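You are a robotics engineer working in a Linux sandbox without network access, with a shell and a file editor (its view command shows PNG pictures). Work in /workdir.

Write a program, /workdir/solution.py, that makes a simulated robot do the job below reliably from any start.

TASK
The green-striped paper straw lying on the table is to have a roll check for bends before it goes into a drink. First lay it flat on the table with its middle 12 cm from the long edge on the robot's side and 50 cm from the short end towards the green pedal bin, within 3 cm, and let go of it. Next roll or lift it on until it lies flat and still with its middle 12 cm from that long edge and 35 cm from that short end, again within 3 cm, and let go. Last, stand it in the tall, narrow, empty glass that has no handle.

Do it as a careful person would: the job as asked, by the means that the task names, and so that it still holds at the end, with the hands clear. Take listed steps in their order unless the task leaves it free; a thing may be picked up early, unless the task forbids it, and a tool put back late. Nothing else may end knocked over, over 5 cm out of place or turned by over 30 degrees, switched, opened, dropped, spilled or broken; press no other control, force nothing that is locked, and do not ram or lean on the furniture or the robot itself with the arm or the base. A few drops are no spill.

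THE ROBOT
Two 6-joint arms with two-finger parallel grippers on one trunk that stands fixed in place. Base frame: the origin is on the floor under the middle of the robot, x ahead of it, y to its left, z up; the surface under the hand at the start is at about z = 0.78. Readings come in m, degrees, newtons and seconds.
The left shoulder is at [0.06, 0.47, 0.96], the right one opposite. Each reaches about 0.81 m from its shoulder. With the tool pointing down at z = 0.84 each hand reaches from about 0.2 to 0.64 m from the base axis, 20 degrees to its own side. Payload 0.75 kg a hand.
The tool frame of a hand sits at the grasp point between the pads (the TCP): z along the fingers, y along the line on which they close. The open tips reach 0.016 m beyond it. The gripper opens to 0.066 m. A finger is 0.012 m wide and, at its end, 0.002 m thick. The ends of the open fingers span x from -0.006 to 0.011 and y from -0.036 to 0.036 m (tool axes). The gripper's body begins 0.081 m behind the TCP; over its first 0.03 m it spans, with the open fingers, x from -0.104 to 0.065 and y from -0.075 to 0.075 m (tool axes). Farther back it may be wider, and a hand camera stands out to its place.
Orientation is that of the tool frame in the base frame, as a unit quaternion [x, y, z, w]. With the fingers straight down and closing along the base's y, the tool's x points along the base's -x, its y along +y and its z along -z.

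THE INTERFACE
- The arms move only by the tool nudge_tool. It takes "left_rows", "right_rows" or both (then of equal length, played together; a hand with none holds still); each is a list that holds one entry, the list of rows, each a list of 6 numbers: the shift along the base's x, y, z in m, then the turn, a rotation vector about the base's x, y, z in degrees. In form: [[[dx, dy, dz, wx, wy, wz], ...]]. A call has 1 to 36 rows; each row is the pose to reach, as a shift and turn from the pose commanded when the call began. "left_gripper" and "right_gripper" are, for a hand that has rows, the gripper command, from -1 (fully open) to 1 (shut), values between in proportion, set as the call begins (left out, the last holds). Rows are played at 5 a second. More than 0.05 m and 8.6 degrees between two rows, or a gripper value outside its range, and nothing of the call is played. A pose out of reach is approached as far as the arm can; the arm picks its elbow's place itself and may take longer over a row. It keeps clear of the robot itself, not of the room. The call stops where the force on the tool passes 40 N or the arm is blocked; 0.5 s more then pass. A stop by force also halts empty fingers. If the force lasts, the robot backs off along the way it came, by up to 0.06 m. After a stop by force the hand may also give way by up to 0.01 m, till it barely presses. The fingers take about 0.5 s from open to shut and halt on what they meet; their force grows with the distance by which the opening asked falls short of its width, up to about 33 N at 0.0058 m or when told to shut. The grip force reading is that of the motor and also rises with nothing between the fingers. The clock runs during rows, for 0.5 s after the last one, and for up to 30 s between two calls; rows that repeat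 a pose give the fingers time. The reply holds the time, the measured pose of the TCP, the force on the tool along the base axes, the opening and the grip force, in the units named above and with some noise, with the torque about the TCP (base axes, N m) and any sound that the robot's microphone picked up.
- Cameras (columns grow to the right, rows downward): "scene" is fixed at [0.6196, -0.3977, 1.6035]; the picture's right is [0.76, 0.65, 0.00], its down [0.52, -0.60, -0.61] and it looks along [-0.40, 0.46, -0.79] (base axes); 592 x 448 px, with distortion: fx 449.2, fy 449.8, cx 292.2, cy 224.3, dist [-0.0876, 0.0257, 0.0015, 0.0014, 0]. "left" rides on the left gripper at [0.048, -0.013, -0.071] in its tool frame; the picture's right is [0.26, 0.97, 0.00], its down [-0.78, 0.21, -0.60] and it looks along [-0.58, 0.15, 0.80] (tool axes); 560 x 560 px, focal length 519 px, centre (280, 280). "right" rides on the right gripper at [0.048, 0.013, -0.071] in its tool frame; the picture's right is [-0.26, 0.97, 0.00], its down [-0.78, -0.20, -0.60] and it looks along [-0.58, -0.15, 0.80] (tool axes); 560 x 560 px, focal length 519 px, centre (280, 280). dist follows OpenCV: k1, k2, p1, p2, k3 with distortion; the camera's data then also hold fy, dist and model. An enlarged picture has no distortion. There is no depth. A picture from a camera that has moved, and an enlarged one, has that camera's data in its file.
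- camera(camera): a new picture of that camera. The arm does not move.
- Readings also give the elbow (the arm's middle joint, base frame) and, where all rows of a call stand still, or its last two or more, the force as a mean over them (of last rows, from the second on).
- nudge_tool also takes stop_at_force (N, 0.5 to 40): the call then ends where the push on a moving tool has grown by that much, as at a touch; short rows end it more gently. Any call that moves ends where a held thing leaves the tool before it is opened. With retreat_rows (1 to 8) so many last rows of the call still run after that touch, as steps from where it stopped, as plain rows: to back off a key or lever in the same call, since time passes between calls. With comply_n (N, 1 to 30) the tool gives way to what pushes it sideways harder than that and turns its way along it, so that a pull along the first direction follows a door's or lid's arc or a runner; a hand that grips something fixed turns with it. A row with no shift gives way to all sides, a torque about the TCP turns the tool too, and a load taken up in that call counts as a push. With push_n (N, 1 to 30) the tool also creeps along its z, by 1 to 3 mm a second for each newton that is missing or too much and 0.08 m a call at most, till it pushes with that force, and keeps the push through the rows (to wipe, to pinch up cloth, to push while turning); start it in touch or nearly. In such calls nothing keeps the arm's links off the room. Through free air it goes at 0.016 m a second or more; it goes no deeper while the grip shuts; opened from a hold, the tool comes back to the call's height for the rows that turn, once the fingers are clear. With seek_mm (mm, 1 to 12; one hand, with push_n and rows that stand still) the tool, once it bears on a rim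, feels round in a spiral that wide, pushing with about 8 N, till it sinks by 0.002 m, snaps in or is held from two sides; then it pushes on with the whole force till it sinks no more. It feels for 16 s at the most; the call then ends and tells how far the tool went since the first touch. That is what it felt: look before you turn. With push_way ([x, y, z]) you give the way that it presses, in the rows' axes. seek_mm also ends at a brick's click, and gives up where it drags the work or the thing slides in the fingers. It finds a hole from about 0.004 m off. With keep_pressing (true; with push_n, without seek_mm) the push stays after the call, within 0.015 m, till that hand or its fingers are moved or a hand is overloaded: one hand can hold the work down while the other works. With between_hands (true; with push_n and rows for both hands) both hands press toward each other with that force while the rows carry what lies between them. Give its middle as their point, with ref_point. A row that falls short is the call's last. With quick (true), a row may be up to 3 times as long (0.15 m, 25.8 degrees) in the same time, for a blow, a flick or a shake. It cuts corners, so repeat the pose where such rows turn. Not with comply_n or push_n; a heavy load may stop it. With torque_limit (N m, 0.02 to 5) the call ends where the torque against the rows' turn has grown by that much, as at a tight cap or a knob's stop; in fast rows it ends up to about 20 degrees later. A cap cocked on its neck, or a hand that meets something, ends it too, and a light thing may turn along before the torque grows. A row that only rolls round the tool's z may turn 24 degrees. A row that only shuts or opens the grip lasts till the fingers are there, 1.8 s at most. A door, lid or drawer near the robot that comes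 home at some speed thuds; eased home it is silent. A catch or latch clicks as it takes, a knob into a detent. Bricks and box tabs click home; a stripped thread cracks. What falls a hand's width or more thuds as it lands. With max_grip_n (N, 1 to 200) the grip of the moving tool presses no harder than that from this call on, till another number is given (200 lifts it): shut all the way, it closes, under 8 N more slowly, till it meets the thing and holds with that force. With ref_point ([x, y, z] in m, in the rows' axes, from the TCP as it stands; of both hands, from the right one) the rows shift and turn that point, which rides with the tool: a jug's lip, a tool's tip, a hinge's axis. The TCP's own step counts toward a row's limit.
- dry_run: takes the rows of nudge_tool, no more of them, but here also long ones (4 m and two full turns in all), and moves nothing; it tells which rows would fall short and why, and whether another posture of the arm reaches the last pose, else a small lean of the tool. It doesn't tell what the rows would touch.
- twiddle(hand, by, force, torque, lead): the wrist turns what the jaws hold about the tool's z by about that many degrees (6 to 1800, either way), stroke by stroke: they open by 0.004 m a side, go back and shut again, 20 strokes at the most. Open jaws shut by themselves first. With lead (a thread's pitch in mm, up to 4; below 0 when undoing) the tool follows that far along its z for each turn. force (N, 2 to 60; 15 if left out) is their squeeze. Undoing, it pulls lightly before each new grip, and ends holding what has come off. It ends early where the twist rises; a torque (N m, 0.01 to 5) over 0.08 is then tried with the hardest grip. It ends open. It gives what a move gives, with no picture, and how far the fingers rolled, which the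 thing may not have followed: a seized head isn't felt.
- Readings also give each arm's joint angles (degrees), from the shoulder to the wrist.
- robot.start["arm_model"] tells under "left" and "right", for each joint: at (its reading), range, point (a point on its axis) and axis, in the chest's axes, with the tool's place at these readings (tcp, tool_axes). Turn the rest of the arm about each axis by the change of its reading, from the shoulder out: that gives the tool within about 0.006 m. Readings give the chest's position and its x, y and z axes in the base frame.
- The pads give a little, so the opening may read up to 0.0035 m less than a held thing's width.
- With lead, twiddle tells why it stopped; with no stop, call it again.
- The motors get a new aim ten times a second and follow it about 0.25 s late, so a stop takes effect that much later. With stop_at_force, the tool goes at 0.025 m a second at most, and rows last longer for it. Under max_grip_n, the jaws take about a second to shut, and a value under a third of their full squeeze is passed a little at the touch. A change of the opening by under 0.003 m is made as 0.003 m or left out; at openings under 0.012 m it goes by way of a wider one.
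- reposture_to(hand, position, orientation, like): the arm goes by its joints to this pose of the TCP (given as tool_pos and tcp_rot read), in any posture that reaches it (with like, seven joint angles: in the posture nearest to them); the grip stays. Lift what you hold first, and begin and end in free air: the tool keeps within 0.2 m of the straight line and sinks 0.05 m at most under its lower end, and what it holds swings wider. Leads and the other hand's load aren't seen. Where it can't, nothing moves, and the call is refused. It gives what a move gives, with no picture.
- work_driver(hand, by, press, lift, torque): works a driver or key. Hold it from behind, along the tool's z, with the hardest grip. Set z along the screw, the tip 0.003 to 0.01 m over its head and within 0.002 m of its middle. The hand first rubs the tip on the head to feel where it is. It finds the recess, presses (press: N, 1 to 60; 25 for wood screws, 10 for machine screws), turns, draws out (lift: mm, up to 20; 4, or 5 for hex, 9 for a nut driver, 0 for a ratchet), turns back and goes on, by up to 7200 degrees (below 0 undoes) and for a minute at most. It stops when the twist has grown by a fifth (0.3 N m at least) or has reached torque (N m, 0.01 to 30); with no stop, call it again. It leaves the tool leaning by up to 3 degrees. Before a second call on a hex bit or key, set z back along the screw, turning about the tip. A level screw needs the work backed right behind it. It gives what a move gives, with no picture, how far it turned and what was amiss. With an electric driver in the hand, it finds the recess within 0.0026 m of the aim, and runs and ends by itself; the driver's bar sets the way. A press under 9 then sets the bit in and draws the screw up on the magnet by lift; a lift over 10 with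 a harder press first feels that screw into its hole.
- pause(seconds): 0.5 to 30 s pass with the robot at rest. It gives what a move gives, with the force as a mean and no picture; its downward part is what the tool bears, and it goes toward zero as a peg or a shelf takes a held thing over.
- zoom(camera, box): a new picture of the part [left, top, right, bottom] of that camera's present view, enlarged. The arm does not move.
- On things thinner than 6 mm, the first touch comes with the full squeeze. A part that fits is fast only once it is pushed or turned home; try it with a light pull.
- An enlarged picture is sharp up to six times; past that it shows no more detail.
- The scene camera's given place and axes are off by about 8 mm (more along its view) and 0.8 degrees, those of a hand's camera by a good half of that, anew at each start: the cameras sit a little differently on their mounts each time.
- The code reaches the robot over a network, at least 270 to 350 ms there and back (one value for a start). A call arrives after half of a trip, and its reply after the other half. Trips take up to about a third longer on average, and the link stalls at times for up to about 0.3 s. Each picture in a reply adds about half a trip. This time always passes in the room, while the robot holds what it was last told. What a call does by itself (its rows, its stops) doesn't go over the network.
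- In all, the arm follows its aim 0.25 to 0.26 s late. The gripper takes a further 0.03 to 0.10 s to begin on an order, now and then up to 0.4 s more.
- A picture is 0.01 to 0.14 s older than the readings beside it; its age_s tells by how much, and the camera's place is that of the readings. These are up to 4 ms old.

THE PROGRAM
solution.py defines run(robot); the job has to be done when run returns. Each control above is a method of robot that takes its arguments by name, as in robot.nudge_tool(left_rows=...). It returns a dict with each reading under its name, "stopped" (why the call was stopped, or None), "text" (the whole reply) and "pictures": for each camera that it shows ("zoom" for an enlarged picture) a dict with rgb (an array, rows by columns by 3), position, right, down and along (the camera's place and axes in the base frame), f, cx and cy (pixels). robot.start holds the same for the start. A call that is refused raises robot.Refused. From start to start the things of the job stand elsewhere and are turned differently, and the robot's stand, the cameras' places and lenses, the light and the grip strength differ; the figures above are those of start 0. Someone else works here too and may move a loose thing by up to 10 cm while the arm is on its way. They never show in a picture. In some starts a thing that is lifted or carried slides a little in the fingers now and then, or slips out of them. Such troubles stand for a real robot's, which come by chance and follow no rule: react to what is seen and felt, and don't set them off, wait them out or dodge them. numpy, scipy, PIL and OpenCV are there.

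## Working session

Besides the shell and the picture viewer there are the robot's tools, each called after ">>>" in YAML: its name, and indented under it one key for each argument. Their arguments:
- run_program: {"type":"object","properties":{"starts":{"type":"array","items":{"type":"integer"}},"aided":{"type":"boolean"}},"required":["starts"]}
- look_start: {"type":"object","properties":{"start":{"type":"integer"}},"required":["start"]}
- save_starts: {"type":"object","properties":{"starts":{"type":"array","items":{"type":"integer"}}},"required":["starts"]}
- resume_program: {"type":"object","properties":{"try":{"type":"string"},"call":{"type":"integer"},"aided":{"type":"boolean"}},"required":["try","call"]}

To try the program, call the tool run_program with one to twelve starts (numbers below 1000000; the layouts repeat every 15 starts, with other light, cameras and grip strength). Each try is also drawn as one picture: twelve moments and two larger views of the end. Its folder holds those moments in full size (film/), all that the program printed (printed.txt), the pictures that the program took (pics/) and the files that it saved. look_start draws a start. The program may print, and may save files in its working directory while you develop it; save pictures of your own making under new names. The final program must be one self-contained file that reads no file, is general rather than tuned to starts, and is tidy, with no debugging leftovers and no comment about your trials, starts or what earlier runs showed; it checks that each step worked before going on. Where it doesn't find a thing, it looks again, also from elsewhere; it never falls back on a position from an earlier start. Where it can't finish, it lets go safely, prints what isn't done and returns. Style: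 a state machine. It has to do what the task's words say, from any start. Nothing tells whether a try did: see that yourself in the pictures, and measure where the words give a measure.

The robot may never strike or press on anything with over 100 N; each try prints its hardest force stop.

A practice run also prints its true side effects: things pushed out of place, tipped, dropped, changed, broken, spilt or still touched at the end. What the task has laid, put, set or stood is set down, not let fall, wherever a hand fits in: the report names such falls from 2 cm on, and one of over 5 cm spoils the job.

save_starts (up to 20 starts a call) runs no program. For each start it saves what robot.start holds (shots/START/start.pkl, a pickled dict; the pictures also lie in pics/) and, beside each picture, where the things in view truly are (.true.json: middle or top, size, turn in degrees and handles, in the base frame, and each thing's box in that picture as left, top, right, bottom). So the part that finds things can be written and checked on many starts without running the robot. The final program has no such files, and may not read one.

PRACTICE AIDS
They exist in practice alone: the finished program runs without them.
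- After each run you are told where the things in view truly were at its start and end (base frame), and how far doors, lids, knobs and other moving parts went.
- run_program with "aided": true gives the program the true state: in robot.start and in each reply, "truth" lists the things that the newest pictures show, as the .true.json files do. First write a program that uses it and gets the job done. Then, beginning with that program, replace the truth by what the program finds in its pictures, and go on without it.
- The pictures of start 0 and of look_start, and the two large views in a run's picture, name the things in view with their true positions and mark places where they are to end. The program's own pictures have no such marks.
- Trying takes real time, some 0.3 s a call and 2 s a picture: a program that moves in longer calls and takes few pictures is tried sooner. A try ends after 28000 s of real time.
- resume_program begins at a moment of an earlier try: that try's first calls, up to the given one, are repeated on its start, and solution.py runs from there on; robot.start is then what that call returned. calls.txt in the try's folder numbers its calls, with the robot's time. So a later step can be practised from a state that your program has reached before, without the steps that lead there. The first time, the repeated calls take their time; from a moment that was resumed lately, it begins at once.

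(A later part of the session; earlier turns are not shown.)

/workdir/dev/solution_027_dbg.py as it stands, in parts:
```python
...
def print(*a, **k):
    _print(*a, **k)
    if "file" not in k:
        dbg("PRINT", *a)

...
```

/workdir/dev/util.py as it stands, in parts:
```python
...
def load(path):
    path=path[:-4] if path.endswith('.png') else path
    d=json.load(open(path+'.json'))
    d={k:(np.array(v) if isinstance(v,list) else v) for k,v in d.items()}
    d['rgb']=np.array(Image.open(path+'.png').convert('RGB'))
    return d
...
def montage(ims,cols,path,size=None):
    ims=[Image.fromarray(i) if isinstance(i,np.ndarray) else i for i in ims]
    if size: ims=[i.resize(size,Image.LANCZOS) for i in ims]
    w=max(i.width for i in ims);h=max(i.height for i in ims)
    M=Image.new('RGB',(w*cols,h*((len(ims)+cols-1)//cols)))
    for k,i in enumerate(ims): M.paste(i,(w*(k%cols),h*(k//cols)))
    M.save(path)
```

```bash
cd /workdir; cat dev/p_dbg.py; cat dev/summ.py; ls runs | tail -30; cat runs/028_start38/printed.txt; cat runs/028_start38/dbg.txt | cut -c1-220 | tail -80
```

```text
# ---- debug footer
import time as _time, traceback as _tb
_log = open("dbg.txt", "w")
_state = {"n": 0, "t": 0, "truth": {}}
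np.set_printoptions(precision=4, suppress=True, linewidth=200)

def dbg(*a):
    print(f"[{_state['n']:3d} {_state['t']:6.1f}]", *a, file=_log, flush=True)

_print = print
def print(*a, **k):
    _print(*a, **k)
    if "file" not in k:
        dbg("PRINT", *a)

def _truth(reply):
    for t in reply.get("truth") or []:
        if "centre" not in t or t["name"] in ("ice cube",):
            continue
        key = t["name"]
        olds = _state["truth"].setdefault(key, [])
        short = (t["centre"], t.get("yaw"), t.get("tilt"), t.get("foot_top_z"))
        if key == "paper straw":
            if not olds or olds[-1] != short:
                dbg("   TRUTH straw", *short)
            olds.append(short)
        elif not any(o[0] == short[0] for o in olds):
            if key == "tall glass" or any(np.linalg.norm(np.subtract(o[0], short[0])) < 0.11 for o in olds):
                dbg("   TRUTH", key, *short)
            olds.append(short)

class _Proxy:
    def __init__(self, robot):
        self._r = robot
        self.start, self.Refused = robot.start, robot.Refused
        _truth(robot.start)
    def __getattr__(self, name):
        f = getattr(self._r, name)
        def call(**kw):
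            _state["n"] += 1
            try:
                r = f(**kw)
            except Exception as e:
                dbg(name, "REFUSED", e)
                raise
            _state["t"] = r.get("t", _state["t"])
            if name == "nudge_tool":
                for side in ("left", "right"):
                    if side + "_rows" in kw:
                        rows = np.array(kw[side + "_rows"][0])
                        _, y, z = Rotation.from_quat(r[side + "_tcp_rot"]).as_matrix().T
                        h = bearing(y) - 90
                        dbg(f"  {side[0]} n={len(rows)} d={rows[-1].round(3)} g={kw.get(side + '_gripper')} -> {np.array(r[side + '_tool_pos'])} h={h:.1f} t={np.degrees(np.arctan2(z @ level(h), -z[2])):.1f} roll={np.degrees(np.arcsin(y[2])):.1f}"
                            f" w={r[side + '_gripper_width']} gf={r[side + '_grip_force']} F={r[side + '_contact_force']} {r['stopped'] or ''} {r.get('sound') or ''}")
            else:
                dbg("  ", name, kw)
            _truth(r)
            return r
        return call

def _wrap(cls, name, show=None):
    f = getattr(cls, name)
    def g(self, *a, **k):
        if show is None:
            dbg("==", name, "step", getattr(self, "step", ""))
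        t0 = _time.process_time()
        r = f(self, *a, **k)
        if show:
            dbg("--", name, show(self, r, *a), f"cpu {_time.process_time() - t0:.1f}")
        return r
    setattr(cls, name, g)

def _s(s):
    return None if s is None else f"mid {s.middle} way {s.way} misfit {s.misfit:.4f} doubt {s.doubt:.4f} shown {s.shown:.3f}"

for _n in ("survey", "look", "pick", "lay", "stand", "recover", "give_up"):
    _wrap(Job, _n)
_wrap(Job, "explain", lambda j, r, sg: f"{[(s.picture.camera, s.stripes, s.whole.astype(int).tolist()) for s in sg]} {_s(r)}")
_wrap(Job, "see_held", lambda j, r, *a: f"doubt {r:.4f} ends {j.held_ends().ravel()} rim {j.rim} held {j.held.ravel()}")
_wrap(Planner, "plan", lambda p, r, *a: r and f"{r.arm.side} off {r.offset} sweep {r.sweep[:2].round(2).tolist()} pick {r.pick} end {r.way[-1]} target {r.target} rim {p.rim} marks {p.table.point(*MARKS[0])} {p.table.point(*MARKS[1])}")
_fs = find_straw
def find_straw(picture, **k):
    s = _fs(picture, **k)
    dbg("     straw in", picture.camera, s and (s.stripes, s.whole.astype(int).tolist(), s.pixels.round().ravel().tolist()))
    return s
_ls = lying_straw
def lying_straw(*a, **k):
    s = _ls(*a, **k)
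    dbg("     lying", _s(s))
    return s

_run = run
def run(robot):
    try:
        _run(_Proxy(robot))
    except Exception:
        dbg(_tb.format_exc())
        raise
import sys,glob,re,os
sys.path.insert(0,'/workdir/dev')
import numpy as np
from util import truth
for d in sorted(glob.glob(f'/workdir/runs/{int(sys.argv[1]):03d}_*'),key=lambda d:int(d.split('start')[1].split('_')[0])):
    s=int(d.split('start')[1].split('_')[0]); T=truth(s); ex,ey=T['edge']
    out=[];last=None;state=''
    if not os.path.exists(d+'/dbg.txt'): continue
    for l in open(d+'/dbg.txt'):
        m=re.match(r'\[ *(\d+) +([\d.]+)\] (.*)',l)
        if not m: out.append(l.rstrip()[:150]); continue
        n,t,x=m.groups()
        if 'TRUTH straw' in x: last=(int(n),eval(x[x.index('['):x.index(']')+1]))
        elif 'TRUTH' in x and int(n)>0: out.append(f'#{n} {x.strip()[6:70]}')
        elif x.startswith('== '):
            if state=='lay' and last: out.append(f'(true {100*(last[1][0]-ex):.1f},{100*(last[1][1]-ey):.1f} z{last[1][2]} age{int(n)-last[0]})')
            state=x.split()[1]; out.append(state[:3].upper()+n)
        elif x.startswith('PRINT'): out.append('"'+x[6:].replace('Done: the straw ','').replace(' cm from the edge','').replace(' cm from the end.','')[:90]+'"')
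        elif x.startswith('-- plan') and 'off' in x:
            p=x.split(); pk=[float(v) for v in re.search(r'pick \[(.*?)\]',x).group(1).split()]
            out.append(f'{p[2][0]}/{p[4]}/{pk[4]:.0f}'+('/sw' if '0.02' in x.split('sweep')[-1].split('pick')[0] and 'sweep' in x else ''))
    print(f's{s} L{s%15}:',' '.join(out))
025_start25
025_start29
025_start6
026_start16
026_start17
026_start18
026_start19
026_start20
026_start21
026_start22
026_start23
026_start24
026_start26
026_start27
026_start28
027_start35
027_start36
027_start37
027_start38
027_start39
027_start40
027_start41
027_start42
027_start43
027_start44
027_start45
027_start46
028_start14
028_start17
028_start38
Done: the straw lies 12.0 cm from the edge, 49.6 cm from the end.
LAY: something is in the way under the straw
Done: the straw lies 12.5 cm from the edge, 36.0 cm from the end.
STAND: the held straw and the glass can't be made out
STAND: the held straw and the glass can't be made out
STAND: the held straw and the glass can't be made out
STAND: the held straw and the glass can't be made out
STAND: the held straw and the glass can't be made out
STAND: the held straw and the glass can't be made out
STAND: the held straw and the glass can't be made out
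Not done: stand the straw in the glass
[1129 1758.1]   r n=2 d=[0. 0. 0. 0. 0. 0.] g=0.8404040404040404 -> [ 0.3699 -0.0718  0.7992] h=17.3 t=-10.0 roll=-0.1 w=0.0053 gf=2.1 F=[-1.5, -1.4, -0.2]  
[1130 1759.4]   r n=2 d=[ 0.     0.     0.03   0.097  0.03  -0.   ] g=None -> [ 0.3639 -0.0784  0.804 ] h=17.3 t=-12.5 roll=-1.5 w=0.0053 gf=1.8 F=[-3.1, -2.1, -8.9]  
[1130 1759.4]    TRUTH straw [0.302, -0.098, 0.79] 18.0 21 [0.782, 0.798]
[1131 1760.8]   r n=2 d=[ 0.007  0.006  0.021  2.148 -1.989 -0.344] g=None -> [ 0.3714 -0.0722  0.8255] h=16.9 t=-10.1 roll=-0.1 w=0.0053 gf=1.6 F=[-3.1, -3.4, -8.8]  
[1131 1760.8]    TRUTH straw [0.31, -0.091, 0.809] 17.0 22 [0.805, 0.813]
[1131 1760.8] == give_up step 2
[1131 1760.8] PRINT Not done: stand the straw in the glass
[1131 1760.8] == recover step 2
[1132 1762.2]    pause {'seconds': 0.5}
[1132 1762.2]    TRUTH straw [0.311, -0.09, 0.811] 17.0 22 [0.807, 0.815]
[1133 1763.6]    pause {'seconds': 0.5}
[1133 1763.6]    TRUTH straw [0.311, -0.089, 0.812] 17.0 23 [0.807, 0.816]
[1134 1764.8]   r n=2 d=[ 0.     0.    -0.024  0.054  0.016 -0.   ] g=None -> [ 0.3766 -0.067   0.8228] h=16.9 t=-8.1 roll=1.2 w=0.0053 gf=1.8 F=[6.6, 8.5, 2.3]  
[1134 1764.8]    TRUTH straw [0.316, -0.085, 0.804] 17.0 24 [0.797, 0.812]
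[1135 1765.9]   r n=1 d=[ 0.     0.    -0.001  0.     0.     0.   ] g=None -> [ 0.3767 -0.067   0.8224] h=16.9 t=-8.1 roll=1.2 w=0.0053 gf=1.6 F=[4.5, 5.9, 4.2]  
[1135 1765.9]    TRUTH straw [0.316, -0.085, 0.804] 17.0 24 [0.797, 0.811]
[1136 1767.0]   r n=1 d=[ 0.     0.    -0.001  0.     0.     0.   ] g=None -> [ 0.3767 -0.0669  0.8223] h=16.9 t=-8.1 roll=1.2 w=0.0053 gf=2.0 F=[0.0, -0.4, 4.3]  
[1136 1767.0]    TRUTH straw [0.316, -0.085, 0.804] 17.0 24 [0.796, 0.811]
[1137 1768.1]   r n=1 d=[ 0.     0.    -0.001  0.     0.     0.   ] g=None -> [ 0.377  -0.0666  0.8221] h=16.9 t=-8.0 roll=1.3 w=0.0053 gf=1.6 F=[-1.5, -1.2, 4.0]  
[1137 1768.1]    TRUTH straw [0.316, -0.085, 0.803] 17.0 24 [0.796, 0.811]
[1138 1769.1]   r n=1 d=[ 0.     0.    -0.001  0.     0.     0.   ] g=None -> [ 0.3769 -0.0666  0.8219] h=16.9 t=-8.0 roll=1.3 w=0.0053 gf=2.1 F=[-1.0, -0.5, 3.5]  
[1139 1770.3]   r n=1 d=[ 0.     0.    -0.001  0.     0.     0.   ] g=None -> [ 0.3774 -0.0663  0.8215] h=17.0 t=-7.8 roll=1.4 w=0.0053 gf=1.8 F=[2.4, 3.0, 4.2]  
[1139 1770.3]    TRUTH straw [0.316, -0.084, 0.803] 17.0 24 [0.795, 0.81]
[1140 1771.4]   r n=1 d=[ 0.     0.    -0.001  0.     0.     0.   ] g=None -> [ 0.3777 -0.066   0.8211] h=17.0 t=-7.7 roll=1.4 w=0.0053 gf=1.6 F=[2.3, 3.1, 4.4]  
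[1140 1771.4]    TRUTH straw [0.317, -0.084, 0.802] 17.0 24 [0.794, 0.81]
[1141 1772.5]   r n=1 d=[ 0.     0.    -0.001  0.     0.     0.   ] g=None -> [ 0.3773 -0.0658  0.8193] h=16.9 t=-7.7 roll=1.4 w=0.0053 gf=1.5 F=[-0.8, -0.3, 5.0]  
[1141 1772.5]    TRUTH straw [0.316, -0.084, 0.8] 17.0 24 [0.792, 0.808]
[1142 1773.6]   r n=1 d=[ 0.     0.    -0.001  0.     0.     0.   ] g=None -> [ 0.3777 -0.0655  0.8183] h=17.0 t=-7.5 roll=1.5 w=0.0053 gf=1.8 F=[4.8, 4.5, 5.5]  
[1142 1773.6]    TRUTH straw [0.317, -0.084, 0.799] 17.0 24 [0.791, 0.807]
[1143 1774.6]   r n=1 d=[ 0.     0.    -0.001  0.     0.     0.   ] g=None -> [ 0.3777 -0.0656  0.8177] h=17.0 t=-7.5 roll=1.5 w=0.0053 gf=1.9 F=[1.8, 3.3, 5.3]  
[1143 1774.6]    TRUTH straw [0.317, -0.084, 0.798] 17.0 24 [0.79, 0.807]
[1144 1775.7]   r n=1 d=[ 0.     0.    -0.001  0.     0.     0.   ] g=None -> [ 0.3776 -0.0657  0.8173] h=17.0 t=-7.5 roll=1.5 w=0.0053 gf=1.8 F=[1.8, 2.4, 4.5]  
[1144 1775.7]    TRUTH straw [0.317, -0.084, 0.798] 17.0 24 [0.79, 0.806]
[1145 1776.8]   r n=1 d=[ 0.     0.    -0.001  0.     0.     0.   ] g=None -> [ 0.3776 -0.0658  0.8162] h=17.0 t=-7.5 roll=1.5 w=0.0053 gf=1.3 F=[1.7, 3.3, 6.4]  
[1145 1776.8]    TRUTH straw [0.317, -0.084, 0.797] 17.0 24 [0.789, 0.805]
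[1146 1777.9]   r n=1 d=[ 0.     0.    -0.001  0.     0.     0.   ] g=None -> [ 0.3777 -0.0658  0.8153] h=17.0 t=-7.5 roll=1.5 w=0.0053 gf=1.2 F=[2.9, 3.7, 5.3]  
[1146 1777.9]    TRUTH straw [0.317, -0.084, 0.796] 17.0 24 [0.788, 0.804]
[1147 1779.0]   r n=1 d=[ 0.     0.    -0.001  0.     0.     0.   ] g=None -> [ 0.3775 -0.0659  0.8142] h=16.8 t=-7.7 roll=1.5 w=0.0053 gf=1.9 F=[0.0, 0.3, 4.8]  
[1147 1779.0]    TRUTH straw [0.317, -0.084, 0.795] 17.0 24 [0.787, 0.803]
[1148 1780.0]   r n=1 d=[ 0.     0.    -0.001  0.     0.     0.   ] g=None -> [ 0.3772 -0.0665  0.8126] h=16.8 t=-7.8 roll=1.4 w=0.0053 gf=1.9 F=[-1.3, -0.8, 4.9]  
[1148 1780.0]    TRUTH straw [0.316, -0.084, 0.794] 17.0 24 [0.786, 0.802]
[1149 1781.1]   r n=1 d=[ 0.     0.    -0.001  0.     0.     0.   ] g=None -> [ 0.3771 -0.0666  0.8111] h=16.9 t=-7.9 roll=1.3 w=0.0053 gf=1.7 F=[-3.7, -5.0, 4.8]  
[1149 1781.1]    TRUTH straw [0.316, -0.085, 0.793] 17.0 24 [0.785, 0.8]
[1150 1782.2]   r n=1 d=[ 0.     0.    -0.001  0.     0.     0.   ] g=None -> [ 0.3775 -0.0663  0.8107] h=16.8 t=-7.8 roll=1.4 w=0.0053 gf=1.5 F=[-0.6, 0.3, 5.3]  
[1150 1782.2]    TRUTH straw [0.316, -0.084, 0.792] 17.0 24 [0.784, 0.8]
[1151 1783.3]   r n=1 d=[ 0.     0.    -0.001  0.     0.     0.   ] g=None -> [ 0.3774 -0.0666  0.8087] h=16.9 t=-7.9 roll=1.3 w=0.0053 gf=1.9 F=[-3.2, -3.0, 4.8]  
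[1151 1783.3]    TRUTH straw [0.316, -0.085, 0.79] 17.0 24 [0.782, 0.798]
[1152 1784.4]   r n=1 d=[ 0.     0.    -0.001  0.     0.     0.   ] g=None -> [ 0.3775 -0.0665  0.8084] h=16.9 t=-7.9 roll=1.3 w=0.0053 gf=1.6 F=[-1.5, -1.4, 4.9]  
[1152 1784.4]    TRUTH straw [0.316, -0.085, 0.79] 17.0 24 [0.782, 0.797]
[1153 1785.5]   r n=1 d=[ 0.     0.    -0.001  0.     0.     0.   ] g=None -> [ 0.3775 -0.0663  0.8077] h=17.0 t=-7.8 roll=1.4 w=0.0053 gf=1.7 F=[-1.3, -1.3, 5.8]  
[1153 1785.5]    TRUTH straw [0.317, -0.084, 0.789] 17.0 24 [0.781, 0.797]
[1154 1786.6]   r n=1 d=[ 0.     0.    -0.001  0.     0.     0.   ] g=None -> [ 0.3775 -0.0663  0.8061] h=17.0 t=-7.8 roll=1.4 w=0.0053 gf=1.8 F=[-0.4, -1.6, 4.7]  
[1154 1786.6]    TRUTH straw [0.317, -0.085, 0.787] 17.0 24 [0.78, 0.795]
[1155 1787.7]   r n=1 d=[ 0.     0.    -0.001  0.     0.     0.   ] g=None -> [ 0.378  -0.0659  0.8057] h=16.8 t=-7.7 roll=1.5 w=0.0053 gf=1.8 F=[2.5, 2.3, 5.2]  
[1155 1787.7]    TRUTH straw [0.317, -0.084, 0.787] 17.0 24 [0.779, 0.795]
[1156 1788.7]   r n=1 d=[ 0.     0.    -0.001  0.     0.     0.   ] g=None -> [ 0.3777 -0.0661  0.8046] h=16.8 t=-7.8 roll=1.4 w=0.0053 gf=1.9 F=[-0.9, -2.4, 4.1]  
[1156 1788.7]    TRUTH straw [0.317, -0.084, 0.786] 17.0 24 [0.779, 0.793]
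[1157 1789.8]   r n=1 d=[ 0.     0.    -0.001  0.     0.     0.   ] g=None -> [ 0.3777 -0.0661  0.8042] h=16.9 t=-7.7 roll=1.4 w=0.0053 gf=1.7 F=[0.6, 0.9, 4.2]  
[1157 1789.8]    TRUTH straw [0.317, -0.084, 0.786] 17.0 23 [0.779, 0.793]
[1158 1790.9]   r n=1 d=[ 0.     0.    -0.001  0.     0.     0.   ] g=None -> [ 0.3777 -0.0659  0.8033] h=16.9 t=-7.7 roll=1.4 w=0.0053 gf=1.3 F=[0.3, -1.1, 5.5]  
[1158 1790.9]    TRUTH straw [0.317, -0.084, 0.785] 17.0 23 [0.779, 0.792]
[1159 1792.0]   r n=1 d=[ 0.     0.    -0.001  0.     0.     0.   ] g=None -> [ 0.378  -0.0657  0.8021] h=16.8 t=-7.6 roll=1.5 w=0.0053 gf=2.1 F=[3.8, 5.3, 5.8]  
[1159 1792.0]    TRUTH straw [0.317, -0.084, 0.785] 17.0 23 [0.779, 0.79]
[1160 1793.1]   r n=1 d=[ 0.     0.    -0.001  0.     0.     0.   ] g=None -> [ 0.3778 -0.0658  0.8012] h=16.8 t=-7.6 roll=1.5 w=0.0053 gf=1.8 F=[2.5, 3.0, 5.3]  
[1160 1793.1]    TRUTH straw [0.317, -0.084, 0.784] 17.0 22 [0.779, 0.789]
[1161 1794.1]   r n=1 d=[ 0.     0.    -0.001  0.     0.     0.   ] g=None -> [ 0.3777 -0.066   0.8008] h=16.8 t=-7.7 roll=1.5 w=0.0053 gf=2.1 F=[1.6, 2.3, 5.3]  
[1161 1794.1]    TRUTH straw [0.317, -0.084, 0.784] 17.0 22 [0.779, 0.788]
[1162 1795.3]   r n=1 d=[ 0.     0.    -0.001  0.     0.     0.   ] g=None -> [ 0.3773 -0.0668  0.799 ] h=16.8 t=-7.8 roll=1.4 w=0.0053 gf=1.9 F=[-7.1, -7.4, 6.0]  
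[1162 1795.3]    TRUTH straw [0.316, -0.085, 0.783] 17.0 23 [0.779, 0.787]
[1163 1796.3]   r n=1 d=[ 0.     0.    -0.001  0.     0.     0.   ] g=None -> [ 0.3773 -0.0668  0.7989] h=16.8 t=-7.8 roll=1.4 w=0.0053 gf=2.3 F=[-2.3, -2.2, 6.3]  
[1164 1797.4]   r n=1 d=[ 0.     0.    -0.001  0.     0.     0.   ] g=None -> [ 0.3774 -0.0667  0.7986] h=16.8 t=-7.8 roll=1.4 w=0.0053 gf=1.8 F=[-1.0, -1.7, 7.9]  
[1165 1798.5]   r n=1 d=[ 0.     0.    -0.001  0.     0.     0.   ] g=None -> [ 0.3778 -0.0663  0.7983] h=16.8 t=-7.7 roll=1.5 w=0.0053 gf=1.8 F=[-0.2, -1.4, 8.7]  
[1165 1798.5]    TRUTH straw [0.317, -0.084, 0.783] 17.0 23 [0.779, 0.787]
[1166 1799.5]   r n=1 d=[ 0.     0.    -0.001  0.     0.     0.   ] g=None -> [ 0.3779 -0.0663  0.7983] h=16.8 t=-7.7 roll=1.5 w=0.0053 gf=2.0 F=[0.0, -2.2, 10.7]  
[1167 1800.6]   r n=1 d=[ 0.     0.    -0.001  0.     0.     0.   ] g=None -> [ 0.3779 -0.0663  0.7983] h=16.8 t=-7.7 roll=1.5 w=0.0053 gf=2.4 F=[-1.4, -2.6, 10.8]  
[1168 1801.7]   r n=1 d=[0.    0.    0.004 0.    0.    0.   ] g=None -> [ 0.3779 -0.0663  0.7983] h=16.7 t=-7.8 roll=1.5 w=0.0053 gf=1.5 F=[-3.1, -4.7, 7.8]  
[1169 1803.6]   r n=2 d=[0. 0. 0. 0. 0. 0.] g=0.2727272727272727 -> [ 0.3775 -0.0659  0.7984] h=16.7 t=-7.8 roll=1.5 w=0.0243 gf=0.1 F=[0.0, -0.4, 0.4]  
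[1170 1805.3]   r n=4 d=[ 0.009  0.003  0.069 -1.431 -0.427  0.   ] g=None -> [ 0.3819 -0.0701  0.8391] h=16.8 t=-9.9 roll=-1.3 w=0.0243 gf=0.1 F=[-2.3, -2.1, -7.9]  
[1171 1807.3]   r n=6 d=[-0.036 -0.041  0.191  1.258  0.384 -0.   ] g=None -> [ 0.3542 -0.101   1.0347] h=17.0 t=-9.6 roll=-0.3 w=0.0243 gf=0.1 F=[-2.2, -2.2, -8.5]  
[1172 1810.6]   r n=11 d=[ -0.064  -0.349   0.045  12.709 -15.471  42.642] g=-1.0 -> [ 0.2927 -0.4523  1.1024] h=60.2 t=11.5 roll=2.7 w=0.0659 gf=0.2 F=[11.9, -1.0, 5.4]  
```

```bash
cd /workdir; ls runs/028_start38/pics | head -150 | tr '\n' ' '; grep -n "== stand" runs/028_start38/dbg.txt | head -2; awk '/== stand/{c++} c==1' runs/028_start38/dbg.txt | grep -v "n=1 d" | cut -c1-230 | head -60; cat dev/util.py
```

```text
000_left.json 000_left.png 000_right.json 000_right.png 000_scene.json 000_scene.png 005_left.json 005_left.png 008_left.json 008_left.png 012_right.json 012_right.png 014_right.json 014_right.png 017_right.json 017_right.png 020_scene.json 020_scene.png 021_scene.json 021_scene.png 022_left.json 022_left.png 023_right.json 023_right.png 024_zoom.json 024_zoom.png 027_left.json 027_left.png 029_left.json 029_left.png 032_left.json 032_left.png 036_right.json 036_right.png 038_right.json 038_right.png 041_right.json 041_right.png 043_zoom.json 043_zoom.png 046_zoom.json 046_zoom.png 048_zoom.json 048_zoom.png 049_left.json 049_left.png 053_left.json 053_left.png 099_zoom.json 099_zoom.png 1025_scene.json 1025_scene.png 1026_left.json 1026_left.png 1027_right.json 1027_right.png 1028_zoom.json 1028_zoom.png 102_zoom.json 102_zoom.png 1030_left.json 1030_left.png 1032_left.json 1032_left.png 1035_zoom.json 1035_zoom.png 1037_left.json 1037_left.png 103_right.json 103_right.png 1040_zoom.json 1040_zoom.png 1042_zoom.json 1042_zoom.png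 1043_right.json 1043_right.png 1045_right.json 1045_right.png 1090_zoom.json 1090_zoom.png 1092_left.json 1092_left.png 1094_left.json 1094_left.png 1096_left.json 1096_left.png 1121_scene.json 1121_scene.png 1122_left.json 1122_left.png 1123_right.json 1123_right.png 1124_zoom.json 1124_zoom.png 1126_left.json 1126_left.png 1128_left.json 1128_left.png 1130_left.json 1130_left.png 1133_right.json 1133_right.png 1135_right.json 1135_right.png 1137_right.json 1137_right.png 1139_zoom.json 1139_zoom.png 1140_zoom.json 1140_zoom.png 1141_zoom.json 1141_zoom.png 1142_zoom.json 1142_zoom.png 1143_zoom.json 1143_zoom.png 1144_zoom.json 1144_zoom.png 1145_zoom.json 1145_zoom.png 1147_left.json 1147_left.png 1150_zoom.json 1150_zoom.png 1152_zoom.json 1152_zoom.png 1153_right.json 1153_right.png 1156_right.json 1156_right.png 126_scene.json 126_scene.png 127_left.json 127_left.png 128_right.json 128_right.png 129_zoom.json 129_zoom.png 131_left.json 131_left.png 134_left.json 134_left.png 136_left.json 136_left.png 140_right.json 140_right.png 142_right.json 142_right.png 144_right.json 144_right.png 558:[385  577.6] == stand step 2
744:[500  756.5] == stand step 2
[385  577.6] == stand step 2
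[386  585.1]   r n=33 d=[ -0.104  -0.091   0.325   0.908 -91.115 -24.072] g=None -> [ 0.3029 -0.1626  1.1776] h=-13.3 t=82.3 roll=0.2 w=0.0053 gf=1.5 F=[1.8, 1.8, 5.8]  
[386  585.1]    TRUTH straw [0.317, -0.16, 1.105] 179.0 93 [1.007, 1.204]
[387  585.1]    zoom {'camera': 'scene', 'box': [224, 41, 332, 123]}
[387  585.1]    TRUTH straw [0.317, -0.16, 1.105] 176.0 93 [1.007, 1.204]
[388  589.4]   l n=14 d=[ -0.29   -0.358  -0.022 -20.156 -18.383  19.703] g=None -> [0.0022 0.0922 1.0597] h=-40.1 t=37.0 roll=1.0 w=0.0659 gf=0.0 F=[6.8, 10.5, -6.7]  
[388  589.4]    TRUTH straw [0.317, -0.161, 1.104] 173.0 93 [1.006, 1.203]
[389  589.4]    camera {'camera': 'left'}
[389  589.4]    TRUTH straw [0.317, -0.161, 1.104] 172.0 93 [1.006, 1.203]
[389  589.4]      straw in scene (19, [1, 0], [282.0, 242.0, 284.0, 7.0])
[389  589.4]      straw in left (19, [1, 1], [173.0, 538.0, 217.0, 336.0])
[389  589.4] -- see_held doubt 0.0029 ends [ 0.3216 -0.1608  1.0036  0.312  -0.1618  1.2003] rim [ 0.3068 -0.1724  0.93  ] held [ 0.1701  0.0055  0.0409 -0.0237  0.0029  0.0055] cpu 0.1
[390  593.9]   l n=13 d=[  0.419   0.051   0.002   2.08    1.67  -69.845] g=None -> [0.416  0.14   1.0613] h=-109.5 t=34.8 roll=-1.4 w=0.0659 gf=0.1 F=[-17.9, 8.3, -8.0]  
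[390  593.9]    TRUTH straw [0.317, -0.161, 1.104] 170.0 93 [1.005, 1.202]
[391  593.9]    camera {'camera': 'left'}
[391  593.9]    TRUTH straw [0.317, -0.161, 1.103] 170.0 93 [1.005, 1.202]
[391  593.9]      straw in scene (19, [1, 0], [282.0, 242.0, 284.0, 7.0])
[391  593.9]      straw in left (19, [1, 1], [173.0, 538.0, 217.0, 336.0])
[391  593.9]      straw in left (19, [0, 1], [150.0, 571.0, 216.0, 318.0])
[391  593.9] -- see_held doubt 0.0024 ends [ 0.3219 -0.1612  1.0048  0.3112 -0.1611  1.2015] rim [ 0.3068 -0.1724  0.93  ] held [ 0.1688  0.0053  0.0411 -0.0247  0.0034  0.0044] cpu 0.1
[392  597.1]   l n=7 d=[-0.224  0.003  0.001  0.098 -1.449 39.465] g=None -> [0.1957 0.1429 1.0578] h=-70.5 t=33.8 roll=0.7 w=0.0659 gf=0.1 F=[6.6, -12.8, 5.7]  
[392  597.1]    TRUTH straw [0.317, -0.161, 1.103] 169.0 93 [1.005, 1.202]
[393  597.1]    camera {'camera': 'left'}
[393  597.1]      straw in scene (19, [1, 0], [282.0, 242.0, 284.0, 7.0])
[393  597.1]      straw in left (19, [1, 1], [173.0, 538.0, 217.0, 336.0])
[393  597.1]      straw in left (19, [0, 1], [150.0, 571.0, 216.0, 318.0])
[393  597.1]      straw in left (18, [0, 1], [170.0, 571.0, 225.0, 336.0])
[393  597.1] -- see_held doubt 0.0023 ends [ 0.322  -0.161   1.0056  0.3112 -0.1609  1.2023] rim [ 0.3068 -0.1724  0.93  ] held [ 0.168   0.0054  0.0411 -0.0255  0.0036  0.0044] cpu 0.1
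[393  597.1] PRINT STAND: the held straw and the glass can't be made out
[393  597.1] == recover step 2
[394  599.5]    pause {'seconds': 0.5}
[394  599.5]    TRUTH straw [0.317, -0.161, 1.103] 168.0 93 [1.004, 1.202]
[395  600.9]    pause {'seconds': 0.5}
[395  600.9]    TRUTH straw [0.317, -0.161, 1.103] 168.0 93 [1.004, 1.201]
[396  602.1]    TRUTH straw [0.317, -0.16, 1.092] 177.0 94 [0.993, 1.19]
[397  603.1]    TRUTH straw [0.308, -0.164, 1.074] -171.0 91 [0.975, 1.173]
[398  610.6]   r n=33 d=[ 0.103  0.088 -0.322 -0.705 91.115 23.406] g=None -> [ 0.3948 -0.0859  0.8226] h=15.2 t=-11.0 roll=-1.2 w=0.0053 gf=1.5 F=[-16.6, -17.0, 2.4]  
[398  610.6]    TRUTH straw [0.321, -0.106, 0.808] 15.0 21 [0.802, 0.813]
[399  611.9]   r n=2 d=[ 0.     0.    -0.018  1.147  0.315 -0.   ] g=None -> [ 0.398  -0.0832  0.8083] h=14.8 t=-10.5 roll=0.6 w=0.0053 gf=2.0 F=[3.3, 3.7, 5.2]  
[399  611.9]    TRUTH straw [0.324, -0.103, 0.793] 15.0 23 [0.788, 0.797]
[400  613.1]    TRUTH straw [0.323, -0.103, 0.791] 15.0 23 [0.787, 0.796]
[401  614.2]    TRUTH straw [0.323, -0.103, 0.79] 15.0 23 [0.786, 0.795]
[402  615.2]    TRUTH straw [0.323, -0.103, 0.79] 15.0 23 [0.785, 0.794]
[403  616.4]    TRUTH straw [0.323, -0.103, 0.789] 15.0 23 [0.785, 0.794]
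[404  617.6]    TRUTH straw [0.323, -0.104, 0.788] 15.0 23 [0.783, 0.792]
[405  618.6]    TRUTH straw [0.322, -0.104, 0.786] 15.0 23 [0.781, 0.791]
[406  619.6]    TRUTH straw [0.323, -0.104, 0.786] 15.0 23 [0.781, 0.79]
[407  620.8]    TRUTH straw [0.323, -0.104, 0.785] 15.0 23 [0.78, 0.79]
[408  621.9]    TRUTH straw [0.322, -0.104, 0.784] 15.0 23 [0.78, 0.789]
[409  622.9]    TRUTH straw [0.323, -0.104, 0.783] 15.0 22 [0.779, 0.787]
[413  627.2]    TRUTH straw [0.323, -0.104, 0.783] 15.0 23 [0.779, 0.787]
[415  630.2]   r n=2 d=[0. 0. 0. 0. 0. 0.] g=0.2727272727272727 -> [ 0.3975 -0.0847  0.7986] h=14.8 t=-10.6 roll=0.6 w=0.0243 gf=0.1 F=[-6.8, -8.4, -0.4]  
[416  631.9]   r n=4 d=[ 0.012  0.003  0.069 -0.55  -0.145  0.   ] g=None -> [ 0.4021 -0.084   0.8401] h=15.2 t=-13.0 roll=-1.1 w=0.0243 gf=0.1 F=[-4.0, -3.8, -7.5]  
[416  631.9] == look step 2
[417  634.0]   r n=6 d=[-0.045 -0.047  0.19   1.018  0.278 -0.   ] g=None -> [ 0.3664 -0.1244  1.0329] h=15.0 t=-12.8 roll=-0.5 w=0.0243 gf=0.0 F=[-2.5, -1.7, -8.4]  
[418  636.8]   r n=10 d=[ -0.077  -0.326   0.047  14.662 -18.252  44.513] g=-1.0 -> [ 0.2914 -0.4512  1.1012] h=60.8 t=12.0 roll=2.5 w=0.0659 gf=0.1 F=[11.6, -1.8, 7.2]  
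[419  639.7]   l n=10 d=[ 0.095  0.307  0.022 21.368 10.634 10.546] g=-1.0 -> [0.2864 0.4468 1.0861] h=-59.9 t=11.6 roll=0.1 w=0.0659 gf=0.0 F=[-8.4, -1.9, -9.7]  
[420  639.7]    camera {'camera': 'scene'}
[421  639.7]    camera {'camera': 'left'}
[422  639.7]    camera {'camera': 'right'}
import json, pickle, glob, os, numpy as np, cv2
from PIL import Image
def load(path):
    path=path[:-4] if path.endswith('.png') else path
    d=json.load(open(path+'.json'))
    d={k:(np.array(v) if isinstance(v,list) else v) for k,v in d.items()}
    d['rgb']=np.array(Image.open(path+'.png').convert('RGB'))
    return d
def truth(s):
    T={}
    for k in range(s%15,200,15):
        for c in ['scene','left','right']:
            f=f'/workdir/shots/{k}/pics/000_{c}.true.json'
            if os.path.exists(f):
                for t in json.load(open(f))['things']:
                    if t['name']=='tall glass' and 'centre' not in t: t=dict(t,centre=[*t['top'][:2],0.855])
                    T.setdefault(t['name'],t)
    tb=T['table front strip']['top']
    T['edge']=(tb[0]-0.12,tb[1]-0.76)
    return T
def start(s): return pickle.load(open(f'/workdir/shots/{s}/start.pkl','rb'))
def montage(ims,cols,path,size=None):
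    ims=[Image.fromarray(i) if isinstance(i,np.ndarray) else i for i in ims]
    if size: ims=[i.resize(size,Image.LANCZOS) for i in ims]
    w=max(i.width for i in ims);h=max(i.height for i in ims)
    M=Image.new('RGB',(w*cols,h*((len(ims)+cols-1)//cols)))
    for k,i in enumerate(ims): M.paste(i,(w*(k%cols),h*(k//cols)))
    M.save(path)
```

```bash
cd /workdir; python3 -c "
import sys; sys.path.insert(0,'dev')
from util import *
import glob
fs=sorted([f for f in glob.glob('runs/028_start38/pics/*.png')],key=lambda f:int(f.split('/')[-1].split('_')[0]))
ids=[f for f in fs if 380<=int(f.split('/')[-1].split('_')[0])<=440][:8]
print(ids)
montage([Image.open(f).convert('RGB') for f in ids],4,'/tmp/m.png',size=(480,480))
"
```

```text
['runs/028_start38/pics/380_zoom.png', 'runs/028_start38/pics/381_zoom.png', 'runs/028_start38/pics/382_zoom.png', 'runs/028_start38/pics/383_zoom.png', 'runs/028_start38/pics/384_zoom.png', 'runs/028_start38/pics/385_zoom.png', 'runs/028_start38/pics/386_zoom.png', 'runs/028_start38/pics/388_left.png']
```

View /tmp/m.png

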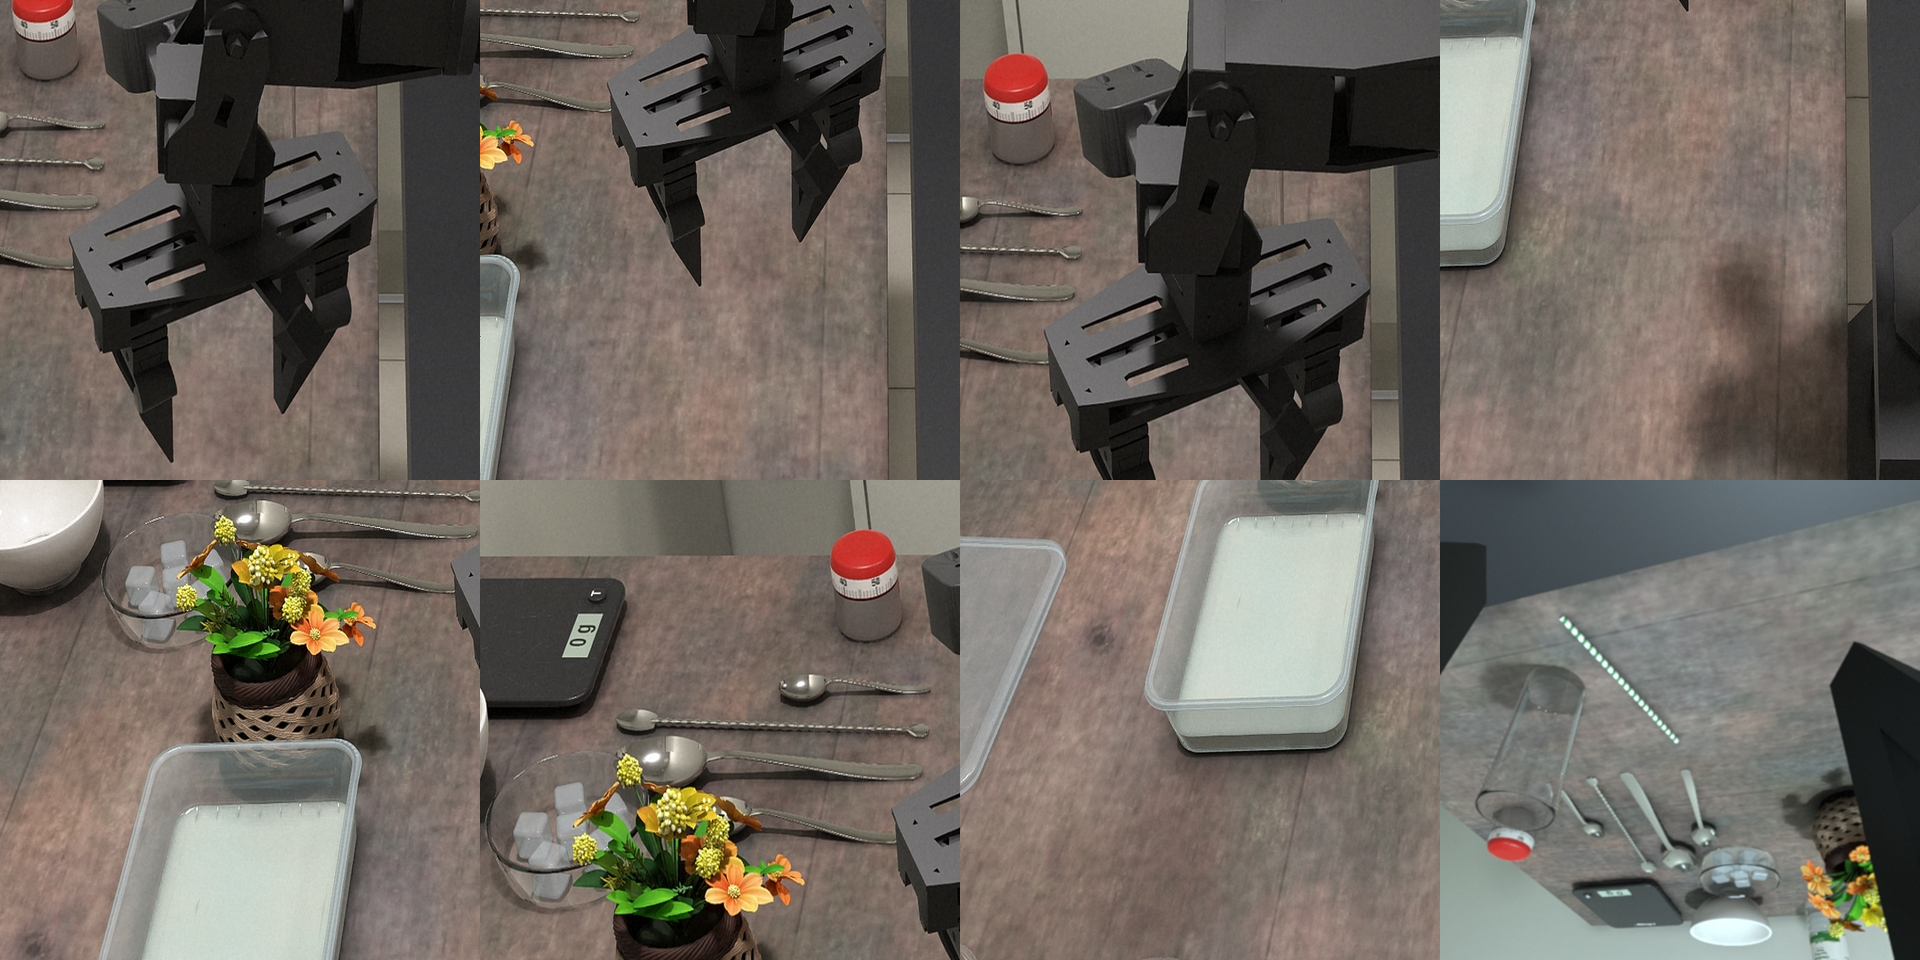

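```bash
cd /workdir; python3 -c "
import sys; sys.path.insert(0,'dev')
from util import *
import glob
fs=sorted([f for f in glob.glob('runs/028_start38/pics/*.png')],key=lambda f:int(f.split('/')[-1].split('_')[0]))
ids=[f for f in fs if 430<=int(f.split('/')[-1].split('_')[0])<=460]
print(ids)
ids=ids[:4]
montage([Image.open(f).convert('RGB') for f in ids],4,'/tmp/m.png',size=(500,500))
"
```

```text
['runs/028_start38/pics/432_zoom.png', 'runs/028_start38/pics/434_left.png', 'runs/028_start38/pics/436_left.png', 'runs/028_start38/pics/439_left.png']
```

View /tmp/m.png

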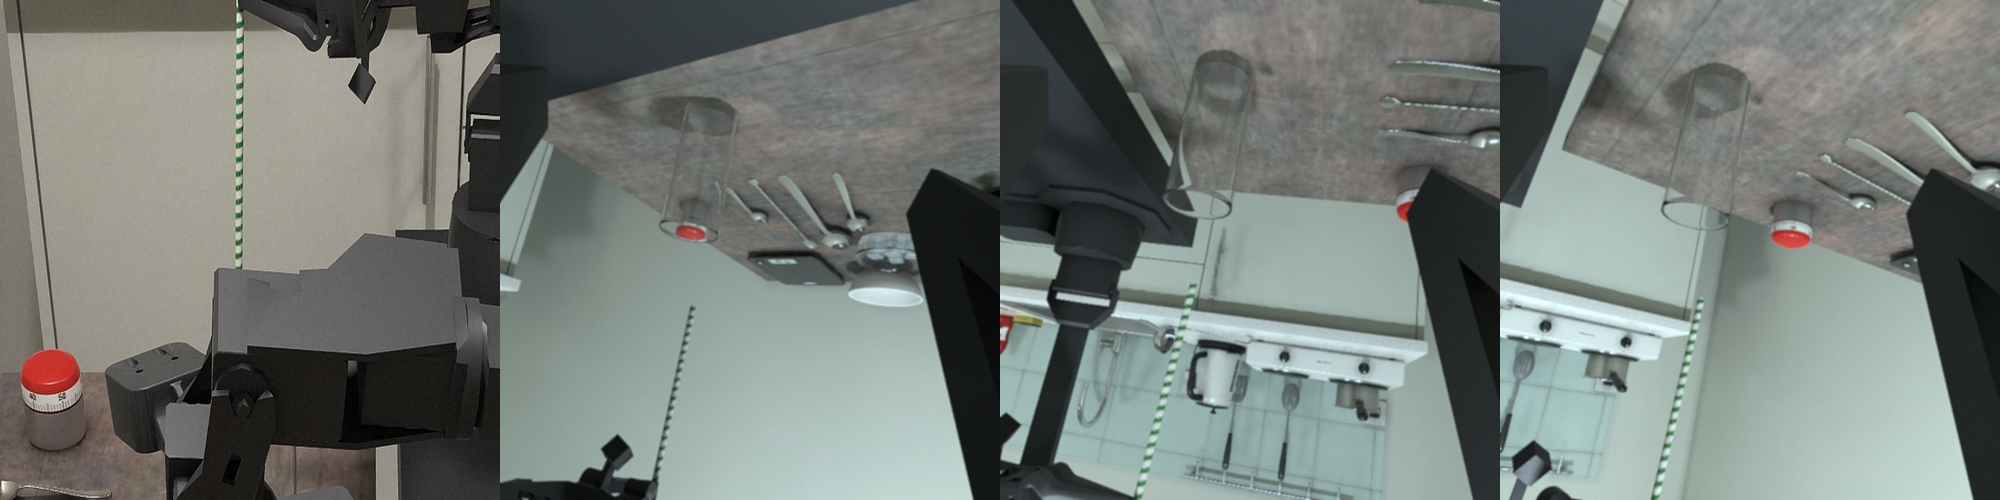

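```bash
cd /workdir; python3 -c "
import glob,json,numpy as np
np.set_printoptions(precision=2,suppress=True)
seen={}
for f in glob.glob('shots/*/pics/000_scene.json')+glob.glob('runs/*/pics/000_scene.json'):
    s=f.split('/')[1]; s=int(s.split('start')[-1].split('_')[0])
    d=json.load(open(f)); seen[s]=d
for s in sorted(seen):
    d=seen[s]; print(s,s%15,np.array(d['position']),np.array(d['along']),round(d['f']),d.get('width'),end=' | ')
    if s%2: print()
"
```

```text
0 0 [ 0.62 -0.4   1.6 ] [-0.4   0.46 -0.79] 449 None | 1 1 [ 0.79 -0.1   1.79] [-0.43  0.19 -0.88] 402 None | 
2 2 [ 0.71 -0.57  2.  ] [-0.32  0.44 -0.84] 552 None | 3 3 [ 0.84 -0.3   1.59] [-0.51  0.39 -0.77] 487 None | 
4 4 [ 0.63 -0.28  1.75] [-0.37  0.32 -0.87] 457 None | 5 5 [ 0.9  -0.24  1.63] [-0.49  0.35 -0.8 ] 497 None | 
6 6 [ 0.73 -0.41  1.64] [-0.36  0.46 -0.81] 443 None | 7 7 [ 0.63 -0.29  1.72] [-0.36  0.36 -0.86] 429 None | 
8 8 [-0.05 -0.44  1.65] [ 0.29  0.57 -0.77] 552 None | 9 9 [ 0.73 -0.45  1.56] [-0.41  0.49 -0.77] 472 None | 
10 10 [ 0.83 -0.22  1.71] [-0.4   0.36 -0.84] 481 None | 11 11 [ 0.69 -0.37  1.64] [-0.43  0.4  -0.81] 465 None | 
12 12 [ 0.87 -0.22  1.66] [-0.5   0.28 -0.82] 459 None | 13 13 [ 0.94 -0.35  2.05] [-0.39  0.33 -0.86] 552 None | 
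14 14 [-0.52 -0.56  1.69] [ 0.68  0.44 -0.58] 552 None | 15 0 [ 0.72 -0.32  1.62] [-0.39  0.45 -0.8 ] 468 None | 
16 1 [ 0.76 -0.16  1.77] [-0.39  0.29 -0.88] 497 None | 17 2 [0.9  0.84 1.52] [-0.61 -0.53 -0.59] 446 None | 
18 3 [ 0.62 -0.37  1.65] [-0.35  0.45 -0.82] 428 None | 19 4 [ 0.74 -0.33  1.64] [-0.46  0.36 -0.81] 485 None | 
20 5 [ 0.79 -0.32  1.65] [-0.41  0.41 -0.81] 471 None | 21 6 [ 0.73 -0.5   2.04] [-0.3   0.41 -0.86] 541 None | 
22 7 [ 0.54 -0.22  1.81] [-0.26  0.33 -0.91] 394 None | 23 8 [-0.15 -0.31  1.71] [ 0.47  0.33 -0.82] 552 None | 
24 9 [ 0.76 -0.23  1.74] [-0.39  0.31 -0.87] 488 None | 25 10 [ 0.67 -0.43  1.62] [-0.36  0.48 -0.8 ] 444 None | 
26 11 [-0.09 -0.27  1.74] [ 0.33  0.39 -0.86] 490 None | 27 12 [ 0.68 -0.48  1.57] [-0.4   0.5  -0.77] 458 None | 
28 13 [ 0.82 -0.43  1.55] [-0.44  0.49 -0.75] 487 None | 29 14 [ 0.5  -0.5   1.61] [-0.22  0.56 -0.8 ] 420 None | 
30 0 [ 0.77 -0.29  1.62] [-0.46  0.4  -0.79] 505 None | 31 1 [ 0.74 -0.26  1.71] [-0.38  0.38 -0.84] 469 None | 
32 2 [ 0.61 -0.36  1.79] [-0.33  0.35 -0.88] 451 None | 33 3 [ 0.75 -0.12  1.79] [-0.39  0.23 -0.89] 451 None | 
34 4 [ 0.83 -0.18  1.71] [-0.49  0.25 -0.84] 450 None | 35 5 [ 0.36 -0.33  1.76] [-0.01  0.49 -0.87] 402 None | 
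36 6 [ 0.49 -0.58  1.51] [-0.21  0.64 -0.74] 438 None | 37 7 [ 0.78 -0.28  1.65] [-0.47  0.34 -0.81] 454 None | 
38 8 [0.23 1.12 1.61] [ 0.02 -0.69 -0.73] 346 None | 39 9 [ 0.74 -0.28  1.72] [-0.38  0.34 -0.86] 470 None | 
40 10 [ 0.88 -0.19  1.69] [-0.47  0.29 -0.83] 523 None | 41 11 [-0.08 -0.36  1.67] [ 0.38  0.46 -0.8 ] 544 None | 
42 12 [ 0.8  -0.18  1.75] [-0.43  0.24 -0.87] 454 None | 43 13 [0.98 0.06 1.77] [-0.53  0.12 -0.84] 449 None | 
44 14 [ 0.51 -0.38  1.73] [-0.26  0.41 -0.87] 402 None | 45 0 [ 0.6  -0.45  1.55] [-0.4   0.51 -0.76] 454 None | 
46 1 [ 0.62 -0.5   1.53] [-0.4   0.53 -0.74] 458 None | 200 5 [ 0.57 -0.24  1.8 ] [-0.25  0.35 -0.9 ] 392 None | 201 6 [ 0.61 -0.47  1.63] [-0.26  0.53 -0.81] 422 None | 
202 7 [0.5  1.22 1.48] [-0.18 -0.75 -0.63] 377 None | 203 8 [ 0.65 -0.54  1.45] [-0.45  0.56 -0.69] 483 None | 
204 9 [ 0.89 -0.23  1.66] [-0.48  0.33 -0.81] 540 None | 205 10 [ 0.87 -0.26  1.65] [-0.48  0.34 -0.81] 539 None | 
206 11 [ 0.65 -0.37  1.66] [-0.4   0.41 -0.82] 447 None | 207 12 [ 0.76 -0.21  1.75] [-0.41  0.27 -0.87] 470 None | 
208 13 [ 0.69 -0.54  2.03] [-0.26  0.45 -0.85] 528 None | 209 14 [ 0.81 -0.33  1.63] [-0.49  0.38 -0.79] 479 None | 
210 0 [ 0.62 -0.68  1.84] [-0.3   0.58 -0.76] 552 None | 211 1 [ 0.84 -0.47  1.98] [-0.35  0.45 -0.82] 552 None | 
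212 2 [ 0.75 -0.22  1.76] [-0.42  0.25 -0.87] 476 None | 213 3 [ 0.6 -0.2  1.8] [-0.3  0.3 -0.9] 422 None | 
214 4 [-0.2  -0.37  2.1 ] [ 0.32  0.38 -0.87] 552 None | 215 5 [ 0.97 -0.46  1.93] [-0.42  0.43 -0.8 ] 552 None | 
216 6 [ 0.76 -0.39  1.65] [-0.35  0.46 -0.82] 444 None | 217 7 [ 0.7  -0.15  1.79] [-0.35  0.27 -0.9 ] 473 None | 
218 8 [ 0.67 -0.42  1.6 ] [-0.35  0.5  -0.79] 450 None | 219 9 [-0.27 -0.38  1.51] [ 0.68  0.43 -0.59] 552 None | 
```

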